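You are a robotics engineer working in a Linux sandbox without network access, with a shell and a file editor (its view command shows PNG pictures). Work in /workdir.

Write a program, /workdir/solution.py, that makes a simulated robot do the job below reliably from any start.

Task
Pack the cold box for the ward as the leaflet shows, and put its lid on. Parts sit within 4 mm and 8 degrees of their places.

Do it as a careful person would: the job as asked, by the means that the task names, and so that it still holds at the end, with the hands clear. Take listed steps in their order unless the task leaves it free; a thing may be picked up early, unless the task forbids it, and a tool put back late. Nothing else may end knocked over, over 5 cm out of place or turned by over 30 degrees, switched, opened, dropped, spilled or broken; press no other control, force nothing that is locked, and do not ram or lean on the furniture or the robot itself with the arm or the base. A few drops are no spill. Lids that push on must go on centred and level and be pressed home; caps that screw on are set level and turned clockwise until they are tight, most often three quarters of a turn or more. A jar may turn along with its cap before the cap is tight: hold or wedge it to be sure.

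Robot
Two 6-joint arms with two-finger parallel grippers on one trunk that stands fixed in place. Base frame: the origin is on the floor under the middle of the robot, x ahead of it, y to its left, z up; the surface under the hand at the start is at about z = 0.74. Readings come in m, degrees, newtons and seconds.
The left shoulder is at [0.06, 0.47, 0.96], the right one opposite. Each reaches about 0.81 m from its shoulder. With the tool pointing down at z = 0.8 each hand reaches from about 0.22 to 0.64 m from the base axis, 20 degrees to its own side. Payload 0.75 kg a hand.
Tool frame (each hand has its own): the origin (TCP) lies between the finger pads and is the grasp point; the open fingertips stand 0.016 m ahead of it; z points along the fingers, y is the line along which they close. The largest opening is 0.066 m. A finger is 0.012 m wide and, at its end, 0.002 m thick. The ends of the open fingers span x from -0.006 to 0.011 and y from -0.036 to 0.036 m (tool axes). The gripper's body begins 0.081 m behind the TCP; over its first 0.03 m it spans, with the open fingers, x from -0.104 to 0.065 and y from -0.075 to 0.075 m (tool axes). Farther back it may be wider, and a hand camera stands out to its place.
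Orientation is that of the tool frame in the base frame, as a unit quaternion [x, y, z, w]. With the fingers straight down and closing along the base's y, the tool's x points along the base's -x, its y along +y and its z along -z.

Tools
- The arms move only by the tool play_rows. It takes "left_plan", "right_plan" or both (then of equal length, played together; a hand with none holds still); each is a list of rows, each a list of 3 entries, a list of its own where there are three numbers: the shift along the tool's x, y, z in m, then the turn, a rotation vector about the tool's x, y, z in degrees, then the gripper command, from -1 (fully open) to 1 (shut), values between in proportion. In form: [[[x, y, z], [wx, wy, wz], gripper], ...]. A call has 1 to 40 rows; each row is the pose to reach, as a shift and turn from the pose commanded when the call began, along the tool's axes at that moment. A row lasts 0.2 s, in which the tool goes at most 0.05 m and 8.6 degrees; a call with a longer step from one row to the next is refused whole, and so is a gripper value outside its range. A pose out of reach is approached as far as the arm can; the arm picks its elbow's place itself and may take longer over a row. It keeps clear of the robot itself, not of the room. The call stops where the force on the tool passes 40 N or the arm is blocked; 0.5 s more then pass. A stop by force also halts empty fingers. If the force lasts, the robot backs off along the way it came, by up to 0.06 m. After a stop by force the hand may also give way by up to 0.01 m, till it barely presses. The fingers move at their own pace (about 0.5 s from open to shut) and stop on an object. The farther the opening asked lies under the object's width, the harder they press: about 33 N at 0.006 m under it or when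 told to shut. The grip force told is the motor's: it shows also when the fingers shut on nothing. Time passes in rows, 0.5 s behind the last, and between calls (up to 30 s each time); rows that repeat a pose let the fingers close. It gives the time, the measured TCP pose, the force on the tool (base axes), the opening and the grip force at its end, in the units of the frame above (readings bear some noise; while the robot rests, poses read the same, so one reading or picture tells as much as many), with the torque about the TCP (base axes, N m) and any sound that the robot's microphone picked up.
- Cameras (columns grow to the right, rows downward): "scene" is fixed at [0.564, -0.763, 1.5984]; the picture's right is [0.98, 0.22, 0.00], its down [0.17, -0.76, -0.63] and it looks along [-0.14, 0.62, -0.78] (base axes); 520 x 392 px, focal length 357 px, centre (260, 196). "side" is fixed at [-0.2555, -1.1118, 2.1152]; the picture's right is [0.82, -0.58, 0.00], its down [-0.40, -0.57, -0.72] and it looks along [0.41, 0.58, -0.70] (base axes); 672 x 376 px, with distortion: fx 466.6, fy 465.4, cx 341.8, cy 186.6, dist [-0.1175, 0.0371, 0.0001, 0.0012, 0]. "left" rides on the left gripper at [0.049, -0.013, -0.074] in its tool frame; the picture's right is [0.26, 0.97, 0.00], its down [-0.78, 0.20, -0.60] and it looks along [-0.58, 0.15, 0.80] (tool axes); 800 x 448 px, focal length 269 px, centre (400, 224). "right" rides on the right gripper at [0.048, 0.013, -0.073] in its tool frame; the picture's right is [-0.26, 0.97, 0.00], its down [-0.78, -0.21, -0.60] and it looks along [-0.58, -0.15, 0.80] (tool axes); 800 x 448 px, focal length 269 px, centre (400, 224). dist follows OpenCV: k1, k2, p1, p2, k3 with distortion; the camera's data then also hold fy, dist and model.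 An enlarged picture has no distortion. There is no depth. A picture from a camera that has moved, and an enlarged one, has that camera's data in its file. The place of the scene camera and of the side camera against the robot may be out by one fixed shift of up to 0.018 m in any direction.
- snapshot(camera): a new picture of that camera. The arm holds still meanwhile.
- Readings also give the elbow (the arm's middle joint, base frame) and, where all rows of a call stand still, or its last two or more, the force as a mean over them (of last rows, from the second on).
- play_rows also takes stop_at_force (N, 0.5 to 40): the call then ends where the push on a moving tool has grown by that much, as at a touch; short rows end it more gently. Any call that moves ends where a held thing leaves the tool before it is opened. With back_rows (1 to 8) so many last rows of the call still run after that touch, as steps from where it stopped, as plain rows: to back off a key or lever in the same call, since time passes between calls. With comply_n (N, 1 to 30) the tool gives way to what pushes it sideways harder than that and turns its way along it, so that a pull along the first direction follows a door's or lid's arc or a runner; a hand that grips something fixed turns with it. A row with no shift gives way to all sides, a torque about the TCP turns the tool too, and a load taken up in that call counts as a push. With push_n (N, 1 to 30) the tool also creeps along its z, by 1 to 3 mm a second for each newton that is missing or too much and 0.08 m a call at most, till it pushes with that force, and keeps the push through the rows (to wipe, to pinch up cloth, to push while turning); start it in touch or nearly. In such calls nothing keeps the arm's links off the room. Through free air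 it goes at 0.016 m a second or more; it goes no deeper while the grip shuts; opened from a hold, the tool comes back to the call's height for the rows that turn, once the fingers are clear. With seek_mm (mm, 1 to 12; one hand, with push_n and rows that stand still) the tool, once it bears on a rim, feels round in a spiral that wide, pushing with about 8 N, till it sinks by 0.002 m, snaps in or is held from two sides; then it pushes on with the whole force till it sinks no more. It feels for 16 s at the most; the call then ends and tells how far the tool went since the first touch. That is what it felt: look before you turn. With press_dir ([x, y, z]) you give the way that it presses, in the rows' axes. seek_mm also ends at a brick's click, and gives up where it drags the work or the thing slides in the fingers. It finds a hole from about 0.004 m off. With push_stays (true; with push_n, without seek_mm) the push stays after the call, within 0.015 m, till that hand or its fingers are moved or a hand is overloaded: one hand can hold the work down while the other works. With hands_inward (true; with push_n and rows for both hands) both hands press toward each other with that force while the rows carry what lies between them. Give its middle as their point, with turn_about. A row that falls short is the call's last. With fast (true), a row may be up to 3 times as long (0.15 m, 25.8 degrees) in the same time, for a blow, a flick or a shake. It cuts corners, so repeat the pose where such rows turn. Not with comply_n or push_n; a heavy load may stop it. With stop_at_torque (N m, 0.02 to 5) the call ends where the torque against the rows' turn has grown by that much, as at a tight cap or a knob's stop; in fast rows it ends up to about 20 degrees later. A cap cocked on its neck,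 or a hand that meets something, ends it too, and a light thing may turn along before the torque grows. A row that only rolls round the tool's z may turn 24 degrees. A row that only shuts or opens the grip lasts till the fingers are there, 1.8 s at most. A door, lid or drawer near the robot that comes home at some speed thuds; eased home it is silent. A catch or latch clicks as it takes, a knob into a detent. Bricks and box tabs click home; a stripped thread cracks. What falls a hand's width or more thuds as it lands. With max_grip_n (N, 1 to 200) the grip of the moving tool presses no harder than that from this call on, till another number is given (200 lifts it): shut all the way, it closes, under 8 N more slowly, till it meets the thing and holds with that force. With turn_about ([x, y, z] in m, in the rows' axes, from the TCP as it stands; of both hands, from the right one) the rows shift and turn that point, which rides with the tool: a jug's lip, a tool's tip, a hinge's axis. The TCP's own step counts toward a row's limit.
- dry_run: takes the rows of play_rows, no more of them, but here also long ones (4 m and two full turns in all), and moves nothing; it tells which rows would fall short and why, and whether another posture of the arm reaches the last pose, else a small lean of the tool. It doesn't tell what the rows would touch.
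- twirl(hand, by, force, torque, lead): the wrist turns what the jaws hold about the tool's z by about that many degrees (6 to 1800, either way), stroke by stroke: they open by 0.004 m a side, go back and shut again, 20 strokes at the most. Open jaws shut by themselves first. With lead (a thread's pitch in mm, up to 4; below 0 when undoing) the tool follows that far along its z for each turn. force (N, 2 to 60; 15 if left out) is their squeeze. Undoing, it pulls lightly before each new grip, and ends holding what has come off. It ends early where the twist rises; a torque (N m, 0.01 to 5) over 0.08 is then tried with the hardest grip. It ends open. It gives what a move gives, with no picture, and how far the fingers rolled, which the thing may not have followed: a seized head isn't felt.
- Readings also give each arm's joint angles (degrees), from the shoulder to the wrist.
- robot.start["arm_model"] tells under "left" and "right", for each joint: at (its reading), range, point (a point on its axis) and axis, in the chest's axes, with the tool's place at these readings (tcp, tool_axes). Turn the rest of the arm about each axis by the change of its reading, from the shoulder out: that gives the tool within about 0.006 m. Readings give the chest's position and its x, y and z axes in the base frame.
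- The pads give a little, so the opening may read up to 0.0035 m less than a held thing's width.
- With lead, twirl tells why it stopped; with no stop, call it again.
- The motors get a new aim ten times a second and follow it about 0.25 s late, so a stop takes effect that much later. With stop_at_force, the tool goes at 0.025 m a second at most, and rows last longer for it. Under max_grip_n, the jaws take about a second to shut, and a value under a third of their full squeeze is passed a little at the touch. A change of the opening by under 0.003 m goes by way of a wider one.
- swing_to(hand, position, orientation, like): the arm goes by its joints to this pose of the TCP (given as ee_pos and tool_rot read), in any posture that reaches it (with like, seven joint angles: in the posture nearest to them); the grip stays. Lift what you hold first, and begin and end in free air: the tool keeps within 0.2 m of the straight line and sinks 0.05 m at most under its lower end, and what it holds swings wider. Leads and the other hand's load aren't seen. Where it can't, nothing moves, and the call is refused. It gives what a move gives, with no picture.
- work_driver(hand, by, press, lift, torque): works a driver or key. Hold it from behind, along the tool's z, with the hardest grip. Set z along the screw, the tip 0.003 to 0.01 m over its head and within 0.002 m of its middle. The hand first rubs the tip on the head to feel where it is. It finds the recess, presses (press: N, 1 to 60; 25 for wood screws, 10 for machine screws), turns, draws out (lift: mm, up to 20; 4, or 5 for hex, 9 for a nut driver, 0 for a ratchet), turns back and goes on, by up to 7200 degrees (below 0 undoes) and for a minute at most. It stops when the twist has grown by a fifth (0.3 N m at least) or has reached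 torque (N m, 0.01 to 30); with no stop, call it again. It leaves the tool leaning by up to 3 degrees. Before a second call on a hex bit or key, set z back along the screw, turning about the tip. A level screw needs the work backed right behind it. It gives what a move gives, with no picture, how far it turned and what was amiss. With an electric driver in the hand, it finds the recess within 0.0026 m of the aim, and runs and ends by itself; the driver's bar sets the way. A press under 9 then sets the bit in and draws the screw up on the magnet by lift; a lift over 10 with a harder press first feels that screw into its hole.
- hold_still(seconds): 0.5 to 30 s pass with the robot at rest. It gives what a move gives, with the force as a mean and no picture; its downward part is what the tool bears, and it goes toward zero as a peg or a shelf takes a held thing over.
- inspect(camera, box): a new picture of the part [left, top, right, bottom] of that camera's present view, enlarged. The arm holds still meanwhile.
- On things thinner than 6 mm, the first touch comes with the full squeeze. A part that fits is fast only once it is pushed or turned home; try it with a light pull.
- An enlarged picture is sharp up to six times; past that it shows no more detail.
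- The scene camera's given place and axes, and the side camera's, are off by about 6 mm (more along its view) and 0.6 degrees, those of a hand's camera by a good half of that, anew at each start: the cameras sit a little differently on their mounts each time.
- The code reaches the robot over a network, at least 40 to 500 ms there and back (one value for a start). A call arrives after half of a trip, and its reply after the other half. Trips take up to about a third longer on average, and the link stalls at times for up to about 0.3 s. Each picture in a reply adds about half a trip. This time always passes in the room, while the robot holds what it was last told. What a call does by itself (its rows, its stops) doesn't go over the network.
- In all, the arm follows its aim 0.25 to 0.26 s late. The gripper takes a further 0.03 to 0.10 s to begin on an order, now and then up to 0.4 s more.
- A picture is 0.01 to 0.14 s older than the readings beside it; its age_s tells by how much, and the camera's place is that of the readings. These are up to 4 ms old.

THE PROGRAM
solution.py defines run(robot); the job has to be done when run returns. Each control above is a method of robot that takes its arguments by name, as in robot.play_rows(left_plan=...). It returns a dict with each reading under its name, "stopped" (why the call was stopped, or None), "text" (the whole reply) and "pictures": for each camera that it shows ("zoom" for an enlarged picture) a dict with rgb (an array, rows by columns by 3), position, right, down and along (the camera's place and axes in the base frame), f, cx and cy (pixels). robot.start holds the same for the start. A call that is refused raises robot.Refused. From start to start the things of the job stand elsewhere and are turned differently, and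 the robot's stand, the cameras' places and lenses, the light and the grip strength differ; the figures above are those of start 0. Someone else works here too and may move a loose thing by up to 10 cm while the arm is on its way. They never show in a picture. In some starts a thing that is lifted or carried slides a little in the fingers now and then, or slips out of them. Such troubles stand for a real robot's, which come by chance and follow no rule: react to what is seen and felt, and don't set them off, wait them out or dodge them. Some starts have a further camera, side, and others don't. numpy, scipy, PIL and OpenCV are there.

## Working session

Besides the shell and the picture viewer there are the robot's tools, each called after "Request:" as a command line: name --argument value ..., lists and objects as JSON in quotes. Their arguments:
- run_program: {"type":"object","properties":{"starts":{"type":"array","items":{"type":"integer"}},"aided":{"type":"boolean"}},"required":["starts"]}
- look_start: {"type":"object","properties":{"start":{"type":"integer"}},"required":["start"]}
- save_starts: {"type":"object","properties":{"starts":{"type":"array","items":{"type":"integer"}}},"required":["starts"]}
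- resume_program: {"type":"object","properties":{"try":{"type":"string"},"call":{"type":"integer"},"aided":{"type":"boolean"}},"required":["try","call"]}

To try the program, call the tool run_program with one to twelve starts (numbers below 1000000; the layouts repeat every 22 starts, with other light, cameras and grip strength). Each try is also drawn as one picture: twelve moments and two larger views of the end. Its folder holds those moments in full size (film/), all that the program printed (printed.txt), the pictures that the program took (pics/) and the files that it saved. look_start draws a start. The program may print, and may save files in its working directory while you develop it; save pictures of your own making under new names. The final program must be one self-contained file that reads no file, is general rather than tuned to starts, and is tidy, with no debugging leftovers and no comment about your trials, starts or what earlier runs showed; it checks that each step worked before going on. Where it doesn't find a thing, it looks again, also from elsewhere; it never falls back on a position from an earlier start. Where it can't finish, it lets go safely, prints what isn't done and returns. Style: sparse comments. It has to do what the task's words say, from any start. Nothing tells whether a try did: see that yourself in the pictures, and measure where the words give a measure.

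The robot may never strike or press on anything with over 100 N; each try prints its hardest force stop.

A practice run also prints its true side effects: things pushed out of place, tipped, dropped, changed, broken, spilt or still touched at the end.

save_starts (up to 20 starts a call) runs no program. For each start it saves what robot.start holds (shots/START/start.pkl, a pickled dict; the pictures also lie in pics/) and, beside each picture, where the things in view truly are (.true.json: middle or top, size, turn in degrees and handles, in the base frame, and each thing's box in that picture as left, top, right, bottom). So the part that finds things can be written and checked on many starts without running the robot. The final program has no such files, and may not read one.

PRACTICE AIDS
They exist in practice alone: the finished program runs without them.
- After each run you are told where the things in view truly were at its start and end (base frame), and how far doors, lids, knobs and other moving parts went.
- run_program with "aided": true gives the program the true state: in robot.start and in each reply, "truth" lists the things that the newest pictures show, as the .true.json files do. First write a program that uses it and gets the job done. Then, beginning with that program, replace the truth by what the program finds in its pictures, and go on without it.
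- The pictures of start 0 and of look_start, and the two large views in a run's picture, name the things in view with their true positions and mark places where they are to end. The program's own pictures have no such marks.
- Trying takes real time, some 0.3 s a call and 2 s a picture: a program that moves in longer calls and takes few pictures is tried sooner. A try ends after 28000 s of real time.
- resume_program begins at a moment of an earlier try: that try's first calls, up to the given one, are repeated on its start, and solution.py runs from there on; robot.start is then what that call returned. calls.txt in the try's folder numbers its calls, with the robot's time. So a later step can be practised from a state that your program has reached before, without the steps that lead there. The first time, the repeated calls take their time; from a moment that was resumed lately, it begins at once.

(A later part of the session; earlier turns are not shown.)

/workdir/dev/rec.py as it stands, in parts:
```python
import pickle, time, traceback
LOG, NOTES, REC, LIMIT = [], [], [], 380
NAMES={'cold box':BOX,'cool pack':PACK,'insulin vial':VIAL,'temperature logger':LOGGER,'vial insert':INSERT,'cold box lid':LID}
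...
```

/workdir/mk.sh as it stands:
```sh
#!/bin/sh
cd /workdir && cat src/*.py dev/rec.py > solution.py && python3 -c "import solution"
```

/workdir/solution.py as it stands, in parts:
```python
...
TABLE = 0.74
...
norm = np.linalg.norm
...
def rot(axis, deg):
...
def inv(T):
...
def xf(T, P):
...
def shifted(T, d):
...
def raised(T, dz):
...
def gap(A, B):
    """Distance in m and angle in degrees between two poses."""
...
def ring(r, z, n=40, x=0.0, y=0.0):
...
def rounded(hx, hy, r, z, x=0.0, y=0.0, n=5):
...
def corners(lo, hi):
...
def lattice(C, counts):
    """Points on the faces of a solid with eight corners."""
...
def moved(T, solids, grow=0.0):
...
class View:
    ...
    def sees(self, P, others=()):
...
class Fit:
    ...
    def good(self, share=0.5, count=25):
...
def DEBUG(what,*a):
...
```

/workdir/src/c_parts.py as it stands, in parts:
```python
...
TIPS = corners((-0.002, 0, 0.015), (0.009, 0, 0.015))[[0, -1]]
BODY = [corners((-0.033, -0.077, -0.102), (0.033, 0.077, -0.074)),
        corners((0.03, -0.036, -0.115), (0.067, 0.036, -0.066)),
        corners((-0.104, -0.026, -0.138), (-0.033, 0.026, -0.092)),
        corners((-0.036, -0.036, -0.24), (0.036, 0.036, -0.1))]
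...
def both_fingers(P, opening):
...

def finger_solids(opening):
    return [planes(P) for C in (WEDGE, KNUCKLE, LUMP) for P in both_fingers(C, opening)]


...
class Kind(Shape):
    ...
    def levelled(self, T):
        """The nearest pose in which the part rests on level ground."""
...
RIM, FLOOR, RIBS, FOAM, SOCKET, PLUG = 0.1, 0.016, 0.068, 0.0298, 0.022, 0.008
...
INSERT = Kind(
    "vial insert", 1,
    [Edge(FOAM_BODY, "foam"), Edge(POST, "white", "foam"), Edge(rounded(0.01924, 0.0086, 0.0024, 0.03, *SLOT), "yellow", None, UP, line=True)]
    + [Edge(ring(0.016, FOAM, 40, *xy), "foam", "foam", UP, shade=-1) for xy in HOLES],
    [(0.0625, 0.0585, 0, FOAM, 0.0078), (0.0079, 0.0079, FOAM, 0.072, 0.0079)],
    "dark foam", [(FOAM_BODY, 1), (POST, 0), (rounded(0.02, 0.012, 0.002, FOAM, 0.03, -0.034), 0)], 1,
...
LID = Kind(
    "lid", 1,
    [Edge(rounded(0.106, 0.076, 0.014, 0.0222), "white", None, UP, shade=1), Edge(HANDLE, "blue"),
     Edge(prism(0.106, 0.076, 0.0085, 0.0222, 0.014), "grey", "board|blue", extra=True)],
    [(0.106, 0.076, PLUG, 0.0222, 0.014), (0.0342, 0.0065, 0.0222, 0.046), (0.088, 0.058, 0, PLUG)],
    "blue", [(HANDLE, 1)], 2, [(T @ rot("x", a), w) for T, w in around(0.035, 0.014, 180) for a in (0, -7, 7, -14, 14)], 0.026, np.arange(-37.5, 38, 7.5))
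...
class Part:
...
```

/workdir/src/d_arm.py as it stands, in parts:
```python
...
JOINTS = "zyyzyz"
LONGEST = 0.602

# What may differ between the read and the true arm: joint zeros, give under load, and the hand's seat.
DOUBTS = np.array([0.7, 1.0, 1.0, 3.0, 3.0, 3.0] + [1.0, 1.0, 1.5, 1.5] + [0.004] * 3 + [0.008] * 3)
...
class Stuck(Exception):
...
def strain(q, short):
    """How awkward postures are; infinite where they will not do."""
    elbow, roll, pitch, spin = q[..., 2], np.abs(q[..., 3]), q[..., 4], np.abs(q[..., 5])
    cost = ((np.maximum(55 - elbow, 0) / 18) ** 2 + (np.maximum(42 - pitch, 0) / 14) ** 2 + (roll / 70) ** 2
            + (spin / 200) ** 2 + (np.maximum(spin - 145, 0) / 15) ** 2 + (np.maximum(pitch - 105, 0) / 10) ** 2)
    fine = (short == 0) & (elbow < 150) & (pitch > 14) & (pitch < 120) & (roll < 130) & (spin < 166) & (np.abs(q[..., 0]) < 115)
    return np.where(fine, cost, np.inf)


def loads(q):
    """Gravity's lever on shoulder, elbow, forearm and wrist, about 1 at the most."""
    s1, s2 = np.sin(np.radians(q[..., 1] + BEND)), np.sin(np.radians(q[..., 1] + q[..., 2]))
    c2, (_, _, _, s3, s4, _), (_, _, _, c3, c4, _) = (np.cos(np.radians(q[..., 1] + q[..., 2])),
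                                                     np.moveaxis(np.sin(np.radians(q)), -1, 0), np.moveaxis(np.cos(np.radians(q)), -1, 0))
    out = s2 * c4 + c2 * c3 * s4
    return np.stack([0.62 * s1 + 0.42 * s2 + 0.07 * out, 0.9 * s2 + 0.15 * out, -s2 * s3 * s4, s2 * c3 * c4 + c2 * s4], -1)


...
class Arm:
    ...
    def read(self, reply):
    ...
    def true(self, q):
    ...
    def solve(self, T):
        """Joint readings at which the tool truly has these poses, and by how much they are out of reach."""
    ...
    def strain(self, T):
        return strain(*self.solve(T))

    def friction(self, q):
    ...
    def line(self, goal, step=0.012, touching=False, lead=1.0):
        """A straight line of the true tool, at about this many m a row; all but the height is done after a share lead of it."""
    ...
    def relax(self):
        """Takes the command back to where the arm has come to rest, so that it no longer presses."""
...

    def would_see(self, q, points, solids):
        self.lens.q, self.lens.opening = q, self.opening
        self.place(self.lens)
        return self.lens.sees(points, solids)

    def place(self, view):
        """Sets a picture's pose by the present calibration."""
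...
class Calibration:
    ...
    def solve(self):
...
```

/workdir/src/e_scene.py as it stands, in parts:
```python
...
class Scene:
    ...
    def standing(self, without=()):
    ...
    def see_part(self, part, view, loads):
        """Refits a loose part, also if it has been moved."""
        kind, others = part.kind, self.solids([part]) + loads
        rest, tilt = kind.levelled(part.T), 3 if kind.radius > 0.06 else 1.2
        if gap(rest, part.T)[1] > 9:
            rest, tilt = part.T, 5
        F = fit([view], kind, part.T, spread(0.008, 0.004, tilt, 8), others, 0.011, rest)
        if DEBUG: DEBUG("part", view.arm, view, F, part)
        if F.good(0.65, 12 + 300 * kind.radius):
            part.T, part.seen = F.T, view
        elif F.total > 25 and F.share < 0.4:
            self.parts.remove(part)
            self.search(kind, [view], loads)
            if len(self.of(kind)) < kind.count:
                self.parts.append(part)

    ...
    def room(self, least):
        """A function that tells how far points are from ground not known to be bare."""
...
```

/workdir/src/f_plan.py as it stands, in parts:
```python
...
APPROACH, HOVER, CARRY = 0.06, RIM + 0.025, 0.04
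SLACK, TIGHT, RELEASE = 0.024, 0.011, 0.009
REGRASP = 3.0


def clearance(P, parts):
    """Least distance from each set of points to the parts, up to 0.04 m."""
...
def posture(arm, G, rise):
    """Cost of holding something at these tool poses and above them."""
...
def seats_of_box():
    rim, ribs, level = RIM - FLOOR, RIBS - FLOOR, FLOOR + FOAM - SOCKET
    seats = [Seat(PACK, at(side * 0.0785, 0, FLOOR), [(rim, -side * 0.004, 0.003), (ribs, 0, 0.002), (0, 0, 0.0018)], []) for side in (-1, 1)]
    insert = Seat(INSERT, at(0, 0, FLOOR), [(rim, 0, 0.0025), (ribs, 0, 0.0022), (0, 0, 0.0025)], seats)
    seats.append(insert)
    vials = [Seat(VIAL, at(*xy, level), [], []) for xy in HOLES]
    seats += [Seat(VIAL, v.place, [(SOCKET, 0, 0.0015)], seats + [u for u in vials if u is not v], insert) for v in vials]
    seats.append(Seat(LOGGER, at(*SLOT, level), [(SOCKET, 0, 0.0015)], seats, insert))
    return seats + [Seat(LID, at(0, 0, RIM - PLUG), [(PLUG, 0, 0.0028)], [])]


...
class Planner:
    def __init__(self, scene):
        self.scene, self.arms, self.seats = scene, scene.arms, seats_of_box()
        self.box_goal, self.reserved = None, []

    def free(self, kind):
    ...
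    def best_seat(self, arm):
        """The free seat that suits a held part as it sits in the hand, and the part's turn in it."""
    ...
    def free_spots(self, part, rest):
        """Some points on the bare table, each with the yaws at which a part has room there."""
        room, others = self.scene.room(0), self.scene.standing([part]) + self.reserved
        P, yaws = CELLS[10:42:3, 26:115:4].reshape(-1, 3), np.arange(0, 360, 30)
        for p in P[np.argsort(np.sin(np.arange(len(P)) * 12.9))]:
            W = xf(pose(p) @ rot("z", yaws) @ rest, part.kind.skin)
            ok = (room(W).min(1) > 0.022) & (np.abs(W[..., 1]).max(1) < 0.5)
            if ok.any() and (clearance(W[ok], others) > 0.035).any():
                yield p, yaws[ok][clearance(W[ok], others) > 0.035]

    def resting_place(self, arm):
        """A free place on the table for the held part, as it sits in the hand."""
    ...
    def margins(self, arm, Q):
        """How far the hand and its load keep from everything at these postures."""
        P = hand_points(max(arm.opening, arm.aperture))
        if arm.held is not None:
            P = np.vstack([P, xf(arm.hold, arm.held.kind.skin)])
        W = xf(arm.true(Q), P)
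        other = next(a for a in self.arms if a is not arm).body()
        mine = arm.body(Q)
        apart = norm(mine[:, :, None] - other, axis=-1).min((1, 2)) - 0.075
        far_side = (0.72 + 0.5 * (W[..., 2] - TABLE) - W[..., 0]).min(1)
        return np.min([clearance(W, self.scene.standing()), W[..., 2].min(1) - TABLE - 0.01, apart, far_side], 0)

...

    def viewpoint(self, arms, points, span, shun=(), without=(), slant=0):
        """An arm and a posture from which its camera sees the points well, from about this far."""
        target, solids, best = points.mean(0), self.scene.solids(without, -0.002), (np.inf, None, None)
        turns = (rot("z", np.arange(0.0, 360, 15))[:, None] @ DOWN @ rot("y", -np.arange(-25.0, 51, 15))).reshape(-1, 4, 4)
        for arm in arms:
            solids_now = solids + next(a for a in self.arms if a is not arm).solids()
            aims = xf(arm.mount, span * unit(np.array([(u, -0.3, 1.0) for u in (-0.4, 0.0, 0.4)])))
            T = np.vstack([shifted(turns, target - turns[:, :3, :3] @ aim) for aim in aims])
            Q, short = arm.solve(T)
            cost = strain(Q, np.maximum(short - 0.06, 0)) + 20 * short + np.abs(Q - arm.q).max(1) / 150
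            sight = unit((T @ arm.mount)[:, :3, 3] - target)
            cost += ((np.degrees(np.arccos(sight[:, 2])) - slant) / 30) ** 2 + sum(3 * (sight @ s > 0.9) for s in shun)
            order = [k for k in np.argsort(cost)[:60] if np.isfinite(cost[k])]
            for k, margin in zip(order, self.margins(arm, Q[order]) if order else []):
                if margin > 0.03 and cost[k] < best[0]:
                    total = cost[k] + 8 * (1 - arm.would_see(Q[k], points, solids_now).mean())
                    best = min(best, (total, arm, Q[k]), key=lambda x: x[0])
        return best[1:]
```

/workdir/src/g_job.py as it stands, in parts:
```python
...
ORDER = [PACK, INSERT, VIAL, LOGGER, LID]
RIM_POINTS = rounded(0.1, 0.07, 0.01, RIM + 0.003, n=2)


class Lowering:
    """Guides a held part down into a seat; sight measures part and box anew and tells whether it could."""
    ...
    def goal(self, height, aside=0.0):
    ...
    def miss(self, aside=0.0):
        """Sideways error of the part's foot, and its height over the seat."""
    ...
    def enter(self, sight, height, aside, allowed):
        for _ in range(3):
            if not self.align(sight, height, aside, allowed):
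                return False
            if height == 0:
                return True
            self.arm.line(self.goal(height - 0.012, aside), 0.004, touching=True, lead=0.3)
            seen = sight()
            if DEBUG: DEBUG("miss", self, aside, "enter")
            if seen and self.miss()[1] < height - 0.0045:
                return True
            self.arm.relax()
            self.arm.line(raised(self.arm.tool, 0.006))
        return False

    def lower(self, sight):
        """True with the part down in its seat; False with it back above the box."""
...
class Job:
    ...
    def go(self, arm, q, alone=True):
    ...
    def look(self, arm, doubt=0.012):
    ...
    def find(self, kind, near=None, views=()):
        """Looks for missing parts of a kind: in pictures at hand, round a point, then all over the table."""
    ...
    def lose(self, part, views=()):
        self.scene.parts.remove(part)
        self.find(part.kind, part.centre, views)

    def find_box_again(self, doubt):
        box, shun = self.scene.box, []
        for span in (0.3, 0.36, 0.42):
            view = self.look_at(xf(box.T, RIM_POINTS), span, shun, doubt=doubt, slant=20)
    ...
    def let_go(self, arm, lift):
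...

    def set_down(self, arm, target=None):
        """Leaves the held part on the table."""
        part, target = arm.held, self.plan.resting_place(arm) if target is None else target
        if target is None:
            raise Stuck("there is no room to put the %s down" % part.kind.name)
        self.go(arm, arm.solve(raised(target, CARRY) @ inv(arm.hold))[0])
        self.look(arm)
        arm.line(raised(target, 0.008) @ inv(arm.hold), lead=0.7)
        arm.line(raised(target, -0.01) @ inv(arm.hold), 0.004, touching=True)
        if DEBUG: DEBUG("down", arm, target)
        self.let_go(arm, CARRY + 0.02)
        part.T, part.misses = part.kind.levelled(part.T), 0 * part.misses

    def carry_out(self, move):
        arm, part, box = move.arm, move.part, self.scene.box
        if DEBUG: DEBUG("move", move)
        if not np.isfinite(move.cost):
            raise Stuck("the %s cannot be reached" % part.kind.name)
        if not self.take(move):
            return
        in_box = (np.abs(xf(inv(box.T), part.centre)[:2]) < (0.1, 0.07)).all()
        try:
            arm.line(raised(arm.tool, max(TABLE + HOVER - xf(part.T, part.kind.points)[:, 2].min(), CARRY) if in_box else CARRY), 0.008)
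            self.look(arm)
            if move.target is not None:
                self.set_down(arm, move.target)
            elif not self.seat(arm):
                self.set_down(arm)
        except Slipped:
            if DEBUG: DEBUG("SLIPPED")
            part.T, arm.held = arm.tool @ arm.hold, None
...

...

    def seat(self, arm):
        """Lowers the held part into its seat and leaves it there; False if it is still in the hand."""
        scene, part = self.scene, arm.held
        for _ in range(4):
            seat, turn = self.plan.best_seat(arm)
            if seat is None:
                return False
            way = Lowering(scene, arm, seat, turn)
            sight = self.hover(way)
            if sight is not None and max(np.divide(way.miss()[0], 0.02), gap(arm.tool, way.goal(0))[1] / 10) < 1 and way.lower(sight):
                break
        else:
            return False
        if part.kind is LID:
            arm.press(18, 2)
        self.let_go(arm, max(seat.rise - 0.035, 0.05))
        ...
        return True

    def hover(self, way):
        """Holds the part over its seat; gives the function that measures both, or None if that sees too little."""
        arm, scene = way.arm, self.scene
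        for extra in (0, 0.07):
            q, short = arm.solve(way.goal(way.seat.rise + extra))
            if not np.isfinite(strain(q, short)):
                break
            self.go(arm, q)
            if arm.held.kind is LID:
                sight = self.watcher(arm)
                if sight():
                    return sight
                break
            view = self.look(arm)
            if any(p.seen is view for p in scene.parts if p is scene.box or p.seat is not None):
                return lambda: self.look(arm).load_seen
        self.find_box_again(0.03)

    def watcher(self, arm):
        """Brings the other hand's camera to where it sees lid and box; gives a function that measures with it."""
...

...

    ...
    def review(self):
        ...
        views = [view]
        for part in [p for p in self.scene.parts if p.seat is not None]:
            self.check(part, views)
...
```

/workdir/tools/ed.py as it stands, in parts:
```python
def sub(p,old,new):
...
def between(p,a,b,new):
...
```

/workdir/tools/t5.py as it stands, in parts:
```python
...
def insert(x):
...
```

View /workdir/view/a.png

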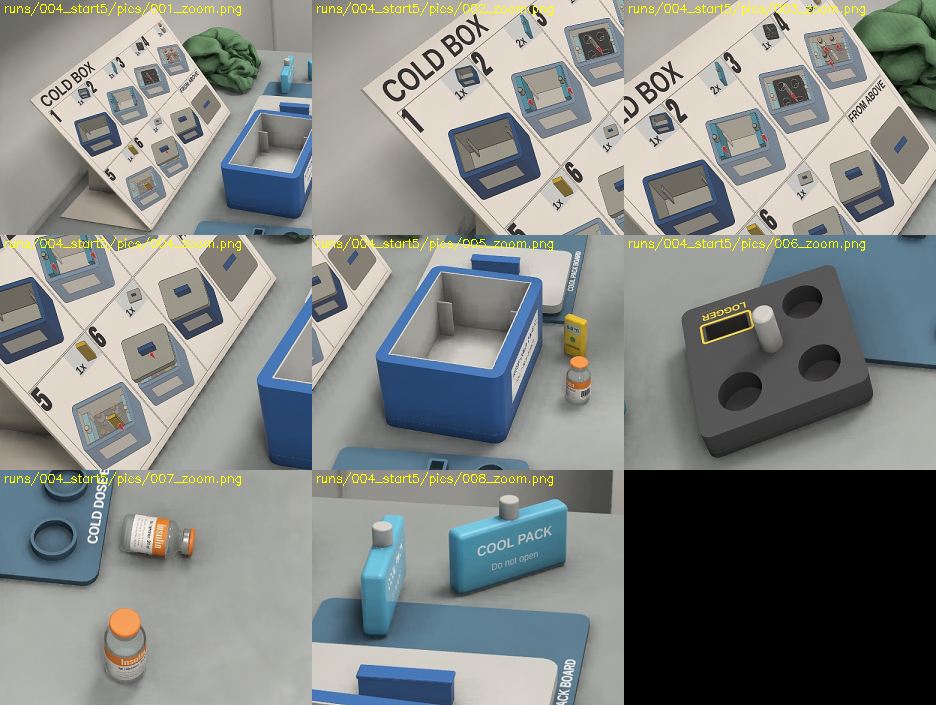

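```bash
cd /workdir && cat > /tmp/e1.py <<'E'
exec(open('/workdir/tools/ed.py').read())
sub('src/d_arm.py','''LONGEST = 0.602
''','''LONGEST = 0.602
PLATE = (0.157, 0.82)
''')
sub('src/d_arm.py','''    fine = (short == 0) & (elbow < 150) &''','''    fine = (short == 0) & (elbow < 141) &''')
sub('src/d_arm.py','''def loads(q):''','''def off_plate(T):
    """How far the hand keeps from the front and top of the robot's own base plate."""
    return norm(np.maximum(xf(T, HAND_CORNERS)[..., ::2] - PLATE, 0), axis=-1).min(-1)


def loads(q):''')
sub('src/d_arm.py','''        return strain(*self.solve(T))
''','''        room = off_plate(T)
        return np.where(room < 0.032, np.inf, strain(*self.solve(T)) + (np.maximum(0.055 - room, 0) / 0.015) ** 2)
''')
sub('src/c_parts.py','''def finger_solids(opening):''','''HAND_CORNERS = np.vstack(BODY[:3] + both_fingers(TIPS, 0.066))


def finger_solids(opening):''')
sub('src/d_arm.py','''    def would_see(self, q, points, solids):
        self.lens.q, self.lens.opening = q, self.opening
        self.place(self.lens)
        return self.lens.sees(points, solids)
''','''    def would_see(self, q, points, solids):
        self.lens.q, self.lens.opening = q, self.opening
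        self.place(self.lens)
        load = [] if self.held is None else moved(self.true(q) @ self.hold, self.held.kind.solids, 0.004)
        return self.lens.sees(points, solids + load)
''')
sub('src/f_plan.py','''W[..., 2].min(1) - TABLE - 0.01, apart, far_side], 0)''','''W[..., 2].min(1) - TABLE - 0.01, apart, far_side,
                       off_plate(arm.true(Q)) - 0.01], 0)''')
sub('src/f_plan.py','''    def viewpoint(self''','''    def vantage(self, arm, T):
        """A posture at or near a tool pose from which the camera sees the box's rim past the held part."""
        steps = np.vstack([(0, 0, 0)] + [ring(r, z, 12) for r in (0.05, 0.1, 0.15) for z in (0.01, 0.06)])
        poses = np.array([shifted(T @ rot("y", tilt), d) for tilt in (0, -12, 12) for d in steps])
        cost = 0.3 * arm.strain(poses) + [np.divide(gap(T, U), (0.1, 20)).sum() for U in poses]
        Q, rim, best = arm.solve(poses)[0], xf(self.scene.box.T, RIM_POINTS), (np.inf, None)
        for k in np.argsort(cost):
            if cost[k] < best[0] and (k == 0 or self.margins(arm, Q[k:k + 1])[0] > 0.018):
                blind = max(1 - arm.would_see(Q[k], rim, []).mean() / 0.45, 0)
                best = min(best, (cost[k] + 5 * blind, Q[k]), key=lambda x: x[0])
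        return best[1]

    def viewpoint(self''')
sub('src/f_plan.py','''REGRASP = 3.0
''','''REGRASP = 3.0
RIM_POINTS = lattice(corners((-0.1, -0.07, 0), (0.1, 0.07, RIM + 0.003)), (11, 8, 2))[1::2]
RIM_POINTS = RIM_POINTS[(np.abs(RIM_POINTS[:, :2]) > (0.099, 0.069)).any(1)]
''')
sub('src/g_job.py','''RIM_POINTS = rounded(0.1, 0.07, 0.01, RIM + 0.003, n=2)
''','')
sub('src/f_plan.py','''[(rim, -side * 0.004, 0.003), (ribs, 0, 0.002), (0, 0, 0.0018)]''','''[(rim, -side * 0.004, 0.003), (ribs, 0, 0.002)]''')
sub('src/f_plan.py','''[(rim, 0, 0.0025), (ribs, 0, 0.0022), (0, 0, 0.0025)]''','''[(rim, 0, 0.0025), (ribs, 0, 0.0022)]''')
sub('src/g_job.py','''            if height == 0:
                return True
''','')
sub('src/f_plan.py','''        self.box_goal, self.reserved = None, []
''','''        self.box_goal, self.reserved, self.barred = None, [], []
''')
sub('src/f_plan.py','''self.scene.room(0), self.scene.standing([part]) + self.reserved
''','''self.scene.room(0), self.scene.standing([part]) + self.reserved + self.barred
''')
between('src/g_job.py','    def set_down(self','    def carry_out(self','''    def set_down(self, arm, target=None):
        """Leaves the held part on the table."""
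        part = arm.held
        for _ in range(4):
            if target is None or not np.isfinite(posture(arm, target @ inv(arm.hold), CARRY)):
                target = self.plan.resting_place(arm)
            if target is None:
                break
            self.go(arm, arm.solve(raised(target, CARRY) @ inv(arm.hold))[0])
            self.look(arm)
            if clearance(xf(target, part.kind.skin), self.scene.standing()) > 0.01:
                arm.line(raised(target, 0.008) @ inv(arm.hold), lead=0.7)
                arm.line(raised(target, -0.01) @ inv(arm.hold), 0.004, touching=True)
                if DEBUG: DEBUG("down", arm, target)
                if xf(arm.tool @ arm.hold, part.kind.points)[:, 2].min() < TABLE + 0.01:
                    self.let_go(arm, CARRY + 0.02)
                    part.T, part.misses = part.kind.levelled(part.T), 0 * part.misses
                    return
                arm.relax()
                arm.line(raised(arm.tool, CARRY))
            self.plan.barred.append(Part(part.kind, target))
            target = None
        raise Stuck("there is no room to put the %s down" % part.kind.name)

''')
between('src/g_job.py','    def seat(self, arm):','        if part.kind is LID:\n            arm.press','''    def seat(self, arm):
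        """Lowers the held part into its seat and leaves it there; False if it is still in the hand."""
        scene, part = self.scene, arm.held
        for _ in range(4):
            seat, turn = self.plan.best_seat(arm)
            if seat is None:
                return False
            way = Lowering(scene, arm, seat, turn)
            sight = self.hover(way)
            if sight is not None and way.lower(sight):
                break
        else:
            return False
''')
between('src/g_job.py','    def hover(self','    def watcher(self','''    def hover(self, way):
        """Brings the part over its seat; gives the function that measures both, or None if the box is not where it was."""
        arm, box, over = way.arm, self.scene.box, way.goal(way.seat.rise)
        if arm.held.kind is LID:
            self.go(arm, arm.solve(over)[0])
            sight = self.watcher(arm)
            seen = sight()
        else:
            self.go(arm, self.plan.vantage(arm, over))
            sight = lambda: self.look(arm).load_seen
            seen = self.look(arm) is box.seen
        if not seen:
            self.find_box_again(0.03)
        elif max(np.divide(gap(over, way.goal(way.seat.rise)), (0.02, 10))) < 1:
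            if way.miss()[0] > 0.02:
                self.go(arm, arm.solve(way.goal(way.seat.rise))[0])
            return sight

''')
sub('src/g_job.py','''        for part in [p for p in self.scene.parts if p.seat is not None]:''','''        for part in [p for p in self.scene.parts if p.seat is not None and p.kind is not INSERT]:''')
sub('src/g_job.py','''        self.scene.parts.remove(part)
        self.find(part.kind, part.centre, views)
''','''        self.scene.parts.remove(part)
        self.find(part.kind, part.centre, views)
        found = self.scene.parts[-1]
        if norm(found.centre - part.centre) < 0.01:
            found.misses, found.redone = part.misses + 0.3, part.redone
''')
sub('src/e_scene.py','''        if F.good(0.65, 12 + 300 * kind.radius):
''','''        if F.good(0.52 if gap(F.T, part.T)[0] < 0.005 else 0.65, 12 + 300 * kind.radius):
''')
E
python3 /tmp/e1.py && ./mk.sh && python3 - <<'E'
import sys; sys.path.insert(0,'/workdir')
from solution import *
print(RIM_POINTS.shape, RIM_POINTS[:3])
E
python3 tools/sim.py 0 5 16 17
```

```text
(34, 3) [[-0.1   -0.07   0.103]
 [-0.1   -0.05   0.103]
 [-0.1   -0.03   0.103]]
[('cool pack', 9, np.float64(0.65)), ('cool pack', 9, np.float64(0.65)), ('vial insert', 228, np.float64(0.0)), ('vial', 13, np.float64(0.51)), ('vial', 12, np.float64(0.51)), ('vial', 12, np.float64(0.51)), ('logger', 15, np.float64(0.0)), ('lid', 106, np.float64(0.0))] 1.6537628173828125
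0 n=9 4s boxR p0 c0.1>(0.33,-0.04) yaw -177>-162 | packR p-7 c1.4 | packR p-7 c2.2 | insertL p7 c0.3 | vialL p0 c0.6 | vialL p15 c1.4 | vialL p15 c1.6 | loggerL p15 c1.4 | lidR p0 c0.1
5 n=9 26s aside vialL p0 c3.9>(0.40,0.28) | aside loggerL p7 c5.0>(0.34,0.28) | boxL p0 c0.2>(0.33,0.00) yaw -95>-110 | packR p-7 c1.3 | packR p22 c1.6 | insertL p7 c0.3 | vialL p0 c0.6 | vialL p0 c1.3 | vialL p-90 c13.9>(0.37,0.19 lying) | vialL p-45 c9.4>(0.37,0.20) | vialL p7 c1.5 | loggerL p0 c0.2 | lidR p22 c1.1
16 n=9 12s boxL p15 c0.6>(0.33,0.00) yaw 1>16 | packR p-7 c1.4 | packR p82 c20.3>(0.32,-0.39 lying) | packR p45 c10.0 | insertL p7 c1.5 | vialL p0 c0.5 | vialR p0 c0.8 | vialL p-127 c22.9>(0.49,0.47 lying) | vialL p52 c9.1>(0.49,0.44) | vialL p0 c0.5 | loggerL p7 c0.6 | lidR p7 c0.2
17 n=9 5s boxL p15 c0.3>(0.33,0.00) yaw -168>-153 | packR p-7 c1.2 | packR p22 c2.3 | insertL p0 c0.0 | vialL p0 c0.5 | vialL p7 c0.9 | vialL p7 c1.4 | loggerL p-52 c11.8>(0.34,0.28) | loggerL p0 c0.1 | lidR p0 c0.1
```

```bash
cd /workdir && sed -i 's/LIMIT = \[\], \[\], \[\], 380/LIMIT = [], [], [], 420/' dev/rec.py && ./mk.sh && (nohup sh -c 'while true; do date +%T; free -m | sed -n 2p; ps -eo rss,pcpu,cmd --sort=-rss | head -4 | cut -c1-100; sleep 120; done' > /tmp/mon.txt 2>&1 &)
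```

```text
(no output)
```

Request:
run_program --starts '[0,1,5,17,2,9]' --aided true

```text
start 0: the program ran to its end; ended at 550 s after 331 calls; force stops 0; side effects: none; picture: runs/015_start0/film.png
truly, at the start (base frame, m): cold box middle [0.468, -0.058, 0.79], turned -177.0 degrees; vial insert middle [0.568, 0.215, 0.782], turned -90.0 degrees; insulin vial middle [0.43, 0.161, 0.775], turned 93.0 degrees; insulin vial middle [0.555, 0.117, 0.775], turned 173.0 degrees; insulin vial middle [0.624, 0.361, 0.769], turned -68.0 degrees; temperature logger middle [0.545, 0.071, 0.77], turned 64.0 degrees; cool pack middle [0.505, -0.375, 0.783], turned -90.0 degrees; cool pack middle [0.505, -0.532, 0.777], turned 80.0 degrees; cold box lid middle [0.53, -0.269, 0.769], turned 0.0 degrees; cold dose board middle [0.525, 0.185, 0.749], turned -90.0 degrees; cool pack board middle [0.525, -0.325, 0.743], turned -90.0 degrees
truly, at the end (base frame, m): cold box middle [0.343, -0.04, 0.79], turned -164.0 degrees; vial insert middle [0.342, -0.04, 0.792], turned -164.0 degrees; insulin vial middle [0.379, -0.06, 0.793], turned 176.0 degrees; cool pack middle [0.267, -0.059, 0.793], turned -164.0 degrees; cool pack middle [0.419, -0.018, 0.793], turned -164.0 degrees; cold box lid middle [0.343, -0.041, 0.855], turned 16.0 degrees; cool pack board middle [0.525, -0.325, 0.743], turned -90.0 degrees
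The cold box is packed and closed.
calls 331 t 550 cpu 32

start 1: the program ran to its end; ended at 692 s after 421 calls; force stops 0; side effects: cold pack1 is still touched; picture: runs/015_start1/film.png
truly, at the start (base frame, m): cold box middle [0.485, -0.087, 0.79], turned -173.0 degrees; vial insert middle [0.568, 0.215, 0.782], turned -90.0 degrees; insulin vial middle [0.614, 0.416, 0.769], turned 5.0 degrees; insulin vial middle [0.549, 0.069, 0.769], turned -83.0 degrees; insulin vial middle [0.364, 0.256, 0.769], turned 137.0 degrees; temperature logger middle [0.468, 0.061, 0.77], turned -69.0 degrees; cool pack middle [0.536, -0.551, 0.777], turned -49.0 degrees; cool pack middle [0.343, -0.282, 0.777], turned 165.0 degrees; cold box lid middle [0.53, -0.269, 0.769], turned 0.0 degrees; cold dose board middle [0.525, 0.185, 0.749], turned -90.0 degrees; cool pack board middle [0.525, -0.325, 0.743], turned -90.0 degrees
truly, at the end (base frame, m): cold box middle [0.41, 0.051, 0.79], turned -135.0 degrees; vial insert middle [0.619, 0.259, 0.782], turned -94.0 degrees; insulin vial middle [0.614, 0.416, 0.769], turned 5.0 degrees; insulin vial middle [0.549, 0.069, 0.769], turned -83.0 degrees; insulin vial middle [0.364, 0.256, 0.769], turned 137.0 degrees; temperature logger middle [0.512, 0.109, 0.77], turned -44.0 degrees; cool pack middle [0.356, -0.005, 0.793], turned 45.0 degrees; cool pack middle [0.341, 0.527, 0.987], turned 89.0 degrees; cold box lid middle [0.53, -0.269, 0.769], turned 0.0 degrees; cool pack board middle [0.525, -0.325, 0.743], turned -90.0 degrees; cold dose board middle [0.575, 0.233, 0.749], turned -94.0 degrees
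Traceback (most recent call last):
  File "solution.py", line 2002, in run
    real_run(Recorder(robot))
    ~~~~~~~~^^^^^^^^^^^^^^^^^
  File "solution.py", line 1916, in run
    job.pack()
    ~~~~~~~~^^
  File "solution.py", line 1898, in pack
    self.carry_out(self.plan.choose(kind))
    ~~~~~~~~~~~~~~^^^^^^^^^^^^^^^^^^^^^^^^
  File "solution.py", line 1750, in carry_out
    elif not self.seat(arm):
             ~~~~~~~~~^^^^^
  File "solution.py", line 1806, in seat
    sight = self.hover(way)
  File "solution.py", line 1832, in hover
    self.find_box_again(0.03)
    ~~~~~~~~~~~~~~~~~~~^^^^^^
  File "solution.py", line 1666, in find_box_again
    view = self.look_at(xf(box.T, RIM_POINTS), span, shun, doubt=doubt, slant=20)
  File "solution.py", line 1601, in look_at
    self.go(arm, q)
    ~~~~~~~^^^^^^^^
  File "solution.py", line 1582, in go
    if arm.swing(self.plan.route(arm, q)):
       ~~~~~~~~~^^^^^^^^^^^^^^^^^^^^^^^^^
  File "solution.py", line 879, in swing
    return self.follow(np.stack([np.interp(speed / speed[-1] * run[-1], run, x) for x in fine.T], 1))
           ~~~~~~~~~~~^^^^^^^^^^^^^^^^^^^^^^^^^^^^^^^^^^^^^^^^^^^^^^^^^^^^^^^^^^^^^^^^^^^^^^^^^^^^^^^
  File "solution.py", line 828, in follow
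    if self.send(poses[:n])["stopped"]:
       ~~~~~~~~~^^^^^^^^^^^
  File "solution.py", line 804, in send
    reply = self.robot.play_rows(**{self.side + "_plan": rows}, **options)
  File "solution.py", line 1985, in call
    if self.n > LIMIT: raise RuntimeError('call budget')
                       ^^^^^^^^^^^^^^^^^^^^^^^^^^^^^^^^^
RuntimeError: call budget

calls 421 t 692 cpu 52

start 5: the program ran to its end; ended at 594 s after 335 calls; force stops 0; side effects: none; picture: runs/015_start5/film.png
truly, at the start (base frame, m): cold box middle [0.575, 0.1, 0.79], turned -95.0 degrees; vial insert middle [0.642, 0.45, 0.781], turned 32.0 degrees; insulin vial middle [0.422, 0.382, 0.755], turned 88.0 degrees; insulin vial middle [0.432, 0.49, 0.769], turned -143.0 degrees; insulin vial middle [0.432, 0.115, 0.769], turned 126.0 degrees; temperature logger middle [0.446, 0.028, 0.77], turned 154.0 degrees; cool pack middle [0.634, -0.301, 0.783], turned 3.0 degrees; cool pack middle [0.54, -0.379, 0.777], turned -49.0 degrees; cold box lid middle [0.58, -0.119, 0.769], turned 0.0 degrees; cool pack board middle [0.575, -0.175, 0.743], turned -90.0 degrees
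truly, at the end (base frame, m): cold box middle [0.314, 0.011, 0.79], turned -94.0 degrees; vial insert middle [0.315, 0.011, 0.792], turned -95.0 degrees; insulin vial middle [0.342, -0.023, 0.793], turned 165.0 degrees; insulin vial middle [0.347, 0.038, 0.793], turned -156.0 degrees; insulin vial middle [0.288, 0.044, 0.793], turned 118.0 degrees; temperature logger middle [0.283, -0.018, 0.794], turned 85.0 degrees; cool pack middle [0.322, 0.09, 0.793], turned -94.0 degrees; cool pack middle [0.308, -0.066, 0.793], turned 85.0 degrees; cold box lid middle [0.314, 0.011, 0.855], turned 86.0 degrees; cold dose board middle [0.579, 0.336, 0.749], turned -88.0 degrees
The cold box is packed and closed.
calls 335 t 594 cpu 62

start 17: the program ran to its end; ended at 640 s after 421 calls; force stops 0; side effects: cold logger is still touched; picture: runs/015_start17/film.png
truly, at the start (base frame, m): cold box middle [0.525, 0.024, 0.79], turned -168.0 degrees; vial insert middle [0.506, 0.423, 0.781], turned -127.0 degrees; insulin vial middle [0.315, 0.217, 0.769], turned 19.0 degrees; insulin vial middle [0.546, 0.321, 0.775], turned -54.0 degrees; insulin vial middle [0.593, 0.222, 0.775], turned -59.0 degrees; temperature logger middle [0.409, 0.209, 0.746], turned 108.0 degrees; cool pack middle [0.505, -0.275, 0.783], turned -90.0 degrees; cool pack middle [0.552, -0.407, 0.78], turned 28.0 degrees; cold box lid middle [0.53, -0.169, 0.769], turned 0.0 degrees; cold dose board middle [0.535, 0.305, 0.749], turned -78.0 degrees; cool pack board middle [0.525, -0.225, 0.743], turned -90.0 degrees
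truly, at the end (base frame, m): cold box middle [0.334, 0.011, 0.79], turned -151.0 degrees; vial insert middle [0.334, 0.01, 0.792], turned -152.0 degrees; insulin vial middle [0.346, 0.052, 0.793], turned 4.0 degrees; insulin vial middle [0.375, -0.002, 0.793], turned -102.0 degrees; insulin vial middle [0.321, -0.03, 0.793], turned -101.0 degrees; temperature logger middle [0.296, 0.017, 0.813], turned 29.0 degrees; cool pack middle [0.402, 0.049, 0.793], turned 28.0 degrees; cool pack middle [0.266, -0.023, 0.793], turned 29.0 degrees; cold box lid middle [0.53, -0.169, 0.769], turned 0.0 degrees; cool pack board middle [0.525, -0.225, 0.743], turned -90.0 degrees; cold dose board middle [0.535, 0.305, 0.749], turned -78.0 degrees
Traceback (most recent call last):
  File "solution.py", line 2002, in run
    real_run(Recorder(robot))
    ~~~~~~~~^^^^^^^^^^^^^^^^^
  File "solution.py", line 1916, in run
    job.pack()
    ~~~~~~~~^^
  File "solution.py", line 1898, in pack
    self.carry_out(self.plan.choose(kind))
    ~~~~~~~~~~~~~~^^^^^^^^^^^^^^^^^^^^^^^^
  File "solution.py", line 1750, in carry_out
    elif not self.seat(arm):
             ~~~~~~~~~^^^^^
  File "solution.py", line 1807, in seat
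    if sight is not None and way.lower(sight):
                             ~~~~~~~~~^^^^^^^
  File "solution.py", line 1559, in lower
    if all(self.enter(sight, *gate) for gate in self.seat.gates):
       ~~~^^^^^^^^^^^^^^^^^^^^^^^^^^^^^^^^^^^^^^^^^^^^^^^^^^^^^^
  File "solution.py", line 1559, in <genexpr>
    if all(self.enter(sight, *gate) for gate in self.seat.gates):
           ~~~~~~~~~~^^^^^^^^^^^^^^
  File "solution.py", line 1546, in enter
    if not self.align(sight, height, aside, allowed):
           ~~~~~~~~~~^^^^^^^^^^^^^^^^^^^^^^^^^^^^^^^
  File "solution.py", line 1535, in align
    self.arm.line(self.goal(height + 0.008, aside), 0.008, lead=0.5)
    ~~~~~~~~~~~~~^^^^^^^^^^^^^^^^^^^^^^^^^^^^^^^^^^^^^^^^^^^^^^^^^^^
  File "solution.py", line 845, in line
    return self.trace(poses, touching)
           ~~~~~~~~~~^^^^^^^^^^^^^^^^^
  File "solution.py", line 848, in trace
    return self.follow(np.unwrap(np.vstack([self.q, self.solve(poses)[0]]), period=360, axis=0)[1:], touching)
           ~~~~~~~~~~~^^^^^^^^^^^^^^^^^^^^^^^^^^^^^^^^^^^^^^^^^^^^^^^^^^^^^^^^^^^^^^^^^^^^^^^^^^^^^^^^^^^^^^^^
  File "solution.py", line 828, in follow
    if self.send(poses[:n])["stopped"]:
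       ~~~~~~~~~^^^^^^^^^^^
  File "solution.py", line 804, in send
    reply = self.robot.play_rows(**{self.side + "_plan": rows}, **options)
  File "solution.py", line 1985, in call
    if self.n > LIMIT: raise RuntimeError('call budget')
                       ^^^^^^^^^^^^^^^^^^^^^^^^^^^^^^^^^
RuntimeError: call budget

calls 421 t 639 cpu 50

start 2: the program ran to its end; ended at 565 s after 335 calls; force stops 0; side effects: cold lid is still touched; picture: runs/015_start2/film.png
truly, at the start (base frame, m): cold box middle [0.529, 0.055, 0.79], turned -89.0 degrees; vial insert middle [0.592, 0.326, 0.782], turned -9.0 degrees; insulin vial middle [0.335, 0.384, 0.769], turned 129.0 degrees; insulin vial middle [0.609, 0.202, 0.775], turned -49.0 degrees; insulin vial middle [0.376, -0.02, 0.769], turned -83.0 degrees; temperature logger middle [0.405, 0.04, 0.77], turned 38.0 degrees; cool pack middle [0.489, -0.429, 0.777], turned 126.0 degrees; cool pack middle [0.588, -0.351, 0.783], turned -7.0 degrees; cold box lid middle [0.53, -0.169, 0.769], turned 0.0 degrees; cool pack board middle [0.525, -0.225, 0.743], turned -90.0 degrees; cold dose board middle [0.525, 0.285, 0.749], turned -90.0 degrees
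truly, at the end (base frame, m): cold box middle [0.304, 0.002, 0.79], turned -103.0 degrees; vial insert middle [0.303, 0.002, 0.792], turned -104.0 degrees; insulin vial middle [0.34, 0.023, 0.793], turned -34.0 degrees; insulin vial middle [0.326, -0.035, 0.793], turned -51.0 degrees; insulin vial middle [0.281, 0.038, 0.793], turned -137.0 degrees; temperature logger middle [0.268, -0.021, 0.794], turned -104.0 degrees; cool pack middle [0.285, -0.072, 0.793], turned -103.0 degrees; cool pack middle [0.325, 0.077, 0.793], turned 77.0 degrees; cold box lid middle [0.341, -0.51, 1.006], turned 89.0 degrees; cold dose board middle [0.525, 0.285, 0.749], turned -90.0 degrees; cool pack board middle [0.525, -0.225, 0.743], turned -90.0 degrees
Stopped: there is no room to put the lid down. Not in place: lid.
calls 335 t 564 cpu 52

start 9: the program ran to its end; ended at 623 s after 421 calls; force stops 0; side effects: cold dose0 is still touched; picture: runs/015_start9/film.png
truly, at the start (base frame, m): cold box middle [0.556, 0.021, 0.79], turned -179.0 degrees; vial insert middle [0.673, 0.35, 0.781], turned -45.0 degrees; insulin vial middle [0.552, 0.391, 0.769], turned 14.0 degrees; insulin vial middle [0.483, 0.17, 0.769], turned -60.0 degrees; insulin vial middle [0.563, 0.167, 0.775], turned -70.0 degrees; temperature logger middle [0.422, 0.205, 0.77], turned -13.0 degrees; cool pack middle [0.636, -0.525, 0.777], turned -174.0 degrees; cool pack middle [0.446, -0.181, 0.777], turned -136.0 degrees; cold box lid middle [0.651, -0.264, 0.769], turned -85.0 degrees; cool pack board middle [0.618, -0.284, 0.743], turned -89.0 degrees; cold dose board middle [0.63, 0.229, 0.749], turned -88.0 degrees
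truly, at the end (base frame, m): cold box middle [0.349, 0.012, 0.79], turned -136.0 degrees; vial insert middle [0.349, 0.011, 0.792], turned -136.0 degrees; insulin vial middle [0.35, 0.053, 0.825], turned -22.0 degrees; insulin vial middle [0.483, 0.17, 0.769], turned -60.0 degrees; insulin vial middle [0.563, 0.167, 0.775], turned -70.0 degrees; temperature logger middle [0.422, 0.205, 0.77], turned -13.0 degrees; cool pack middle [0.403, 0.068, 0.793], turned -136.0 degrees; cool pack middle [0.292, -0.044, 0.793], turned -135.0 degrees; cold box lid middle [0.651, -0.264, 0.769], turned -85.0 degrees; cold dose board middle [0.63, 0.229, 0.749], turned -88.0 degrees; cool pack board middle [0.618, -0.284, 0.743], turned -89.0 degrees
Traceback (most recent call last):
  File "solution.py", line 2002, in run
    real_run(Recorder(robot))
    ~~~~~~~~^^^^^^^^^^^^^^^^^
  File "solution.py", line 1916, in run
    job.pack()
    ~~~~~~~~^^
  File "solution.py", line 1898, in pack
    self.carry_out(self.plan.choose(kind))
    ~~~~~~~~~~~~~~^^^^^^^^^^^^^^^^^^^^^^^^
  File "solution.py", line 1750, in carry_out
    elif not self.seat(arm):
             ~~~~~~~~~^^^^^
  File "solution.py", line 1807, in seat
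    if sight is not None and way.lower(sight):
                             ~~~~~~~~~^^^^^^^
  File "solution.py", line 1559, in lower
    if all(self.enter(sight, *gate) for gate in self.seat.gates):
       ~~~^^^^^^^^^^^^^^^^^^^^^^^^^^^^^^^^^^^^^^^^^^^^^^^^^^^^^^
  File "solution.py", line 1559, in <genexpr>
    if all(self.enter(sight, *gate) for gate in self.seat.gates):
           ~~~~~~~~~~^^^^^^^^^^^^^^
  File "solution.py", line 1546, in enter
    if not self.align(sight, height, aside, allowed):
           ~~~~~~~~~~^^^^^^^^^^^^^^^^^^^^^^^^^^^^^^^
  File "solution.py", line 1536, in align
    seen = sight()
  File "solution.py", line 1829, in <lambda>
    sight = lambda: self.look(arm).load_seen
                    ~~~~~~~~~^^^^^
  File "solution.py", line 1592, in look
    view = arm.picture()
  File "solution.py", line 889, in picture
    pic = self.robot.snapshot(camera=self.side)["pictures"][self.side]
          ~~~~~~~~~~~~~~~~~~~^^^^^^^^^^^^^^^^^^
  File "solution.py", line 1985, in call
    if self.n > LIMIT: raise RuntimeError('call budget')
                       ^^^^^^^^^^^^^^^^^^^^^^^^^^^^^^^^^
RuntimeError: call budget

calls 421 t 623 cpu 44
```

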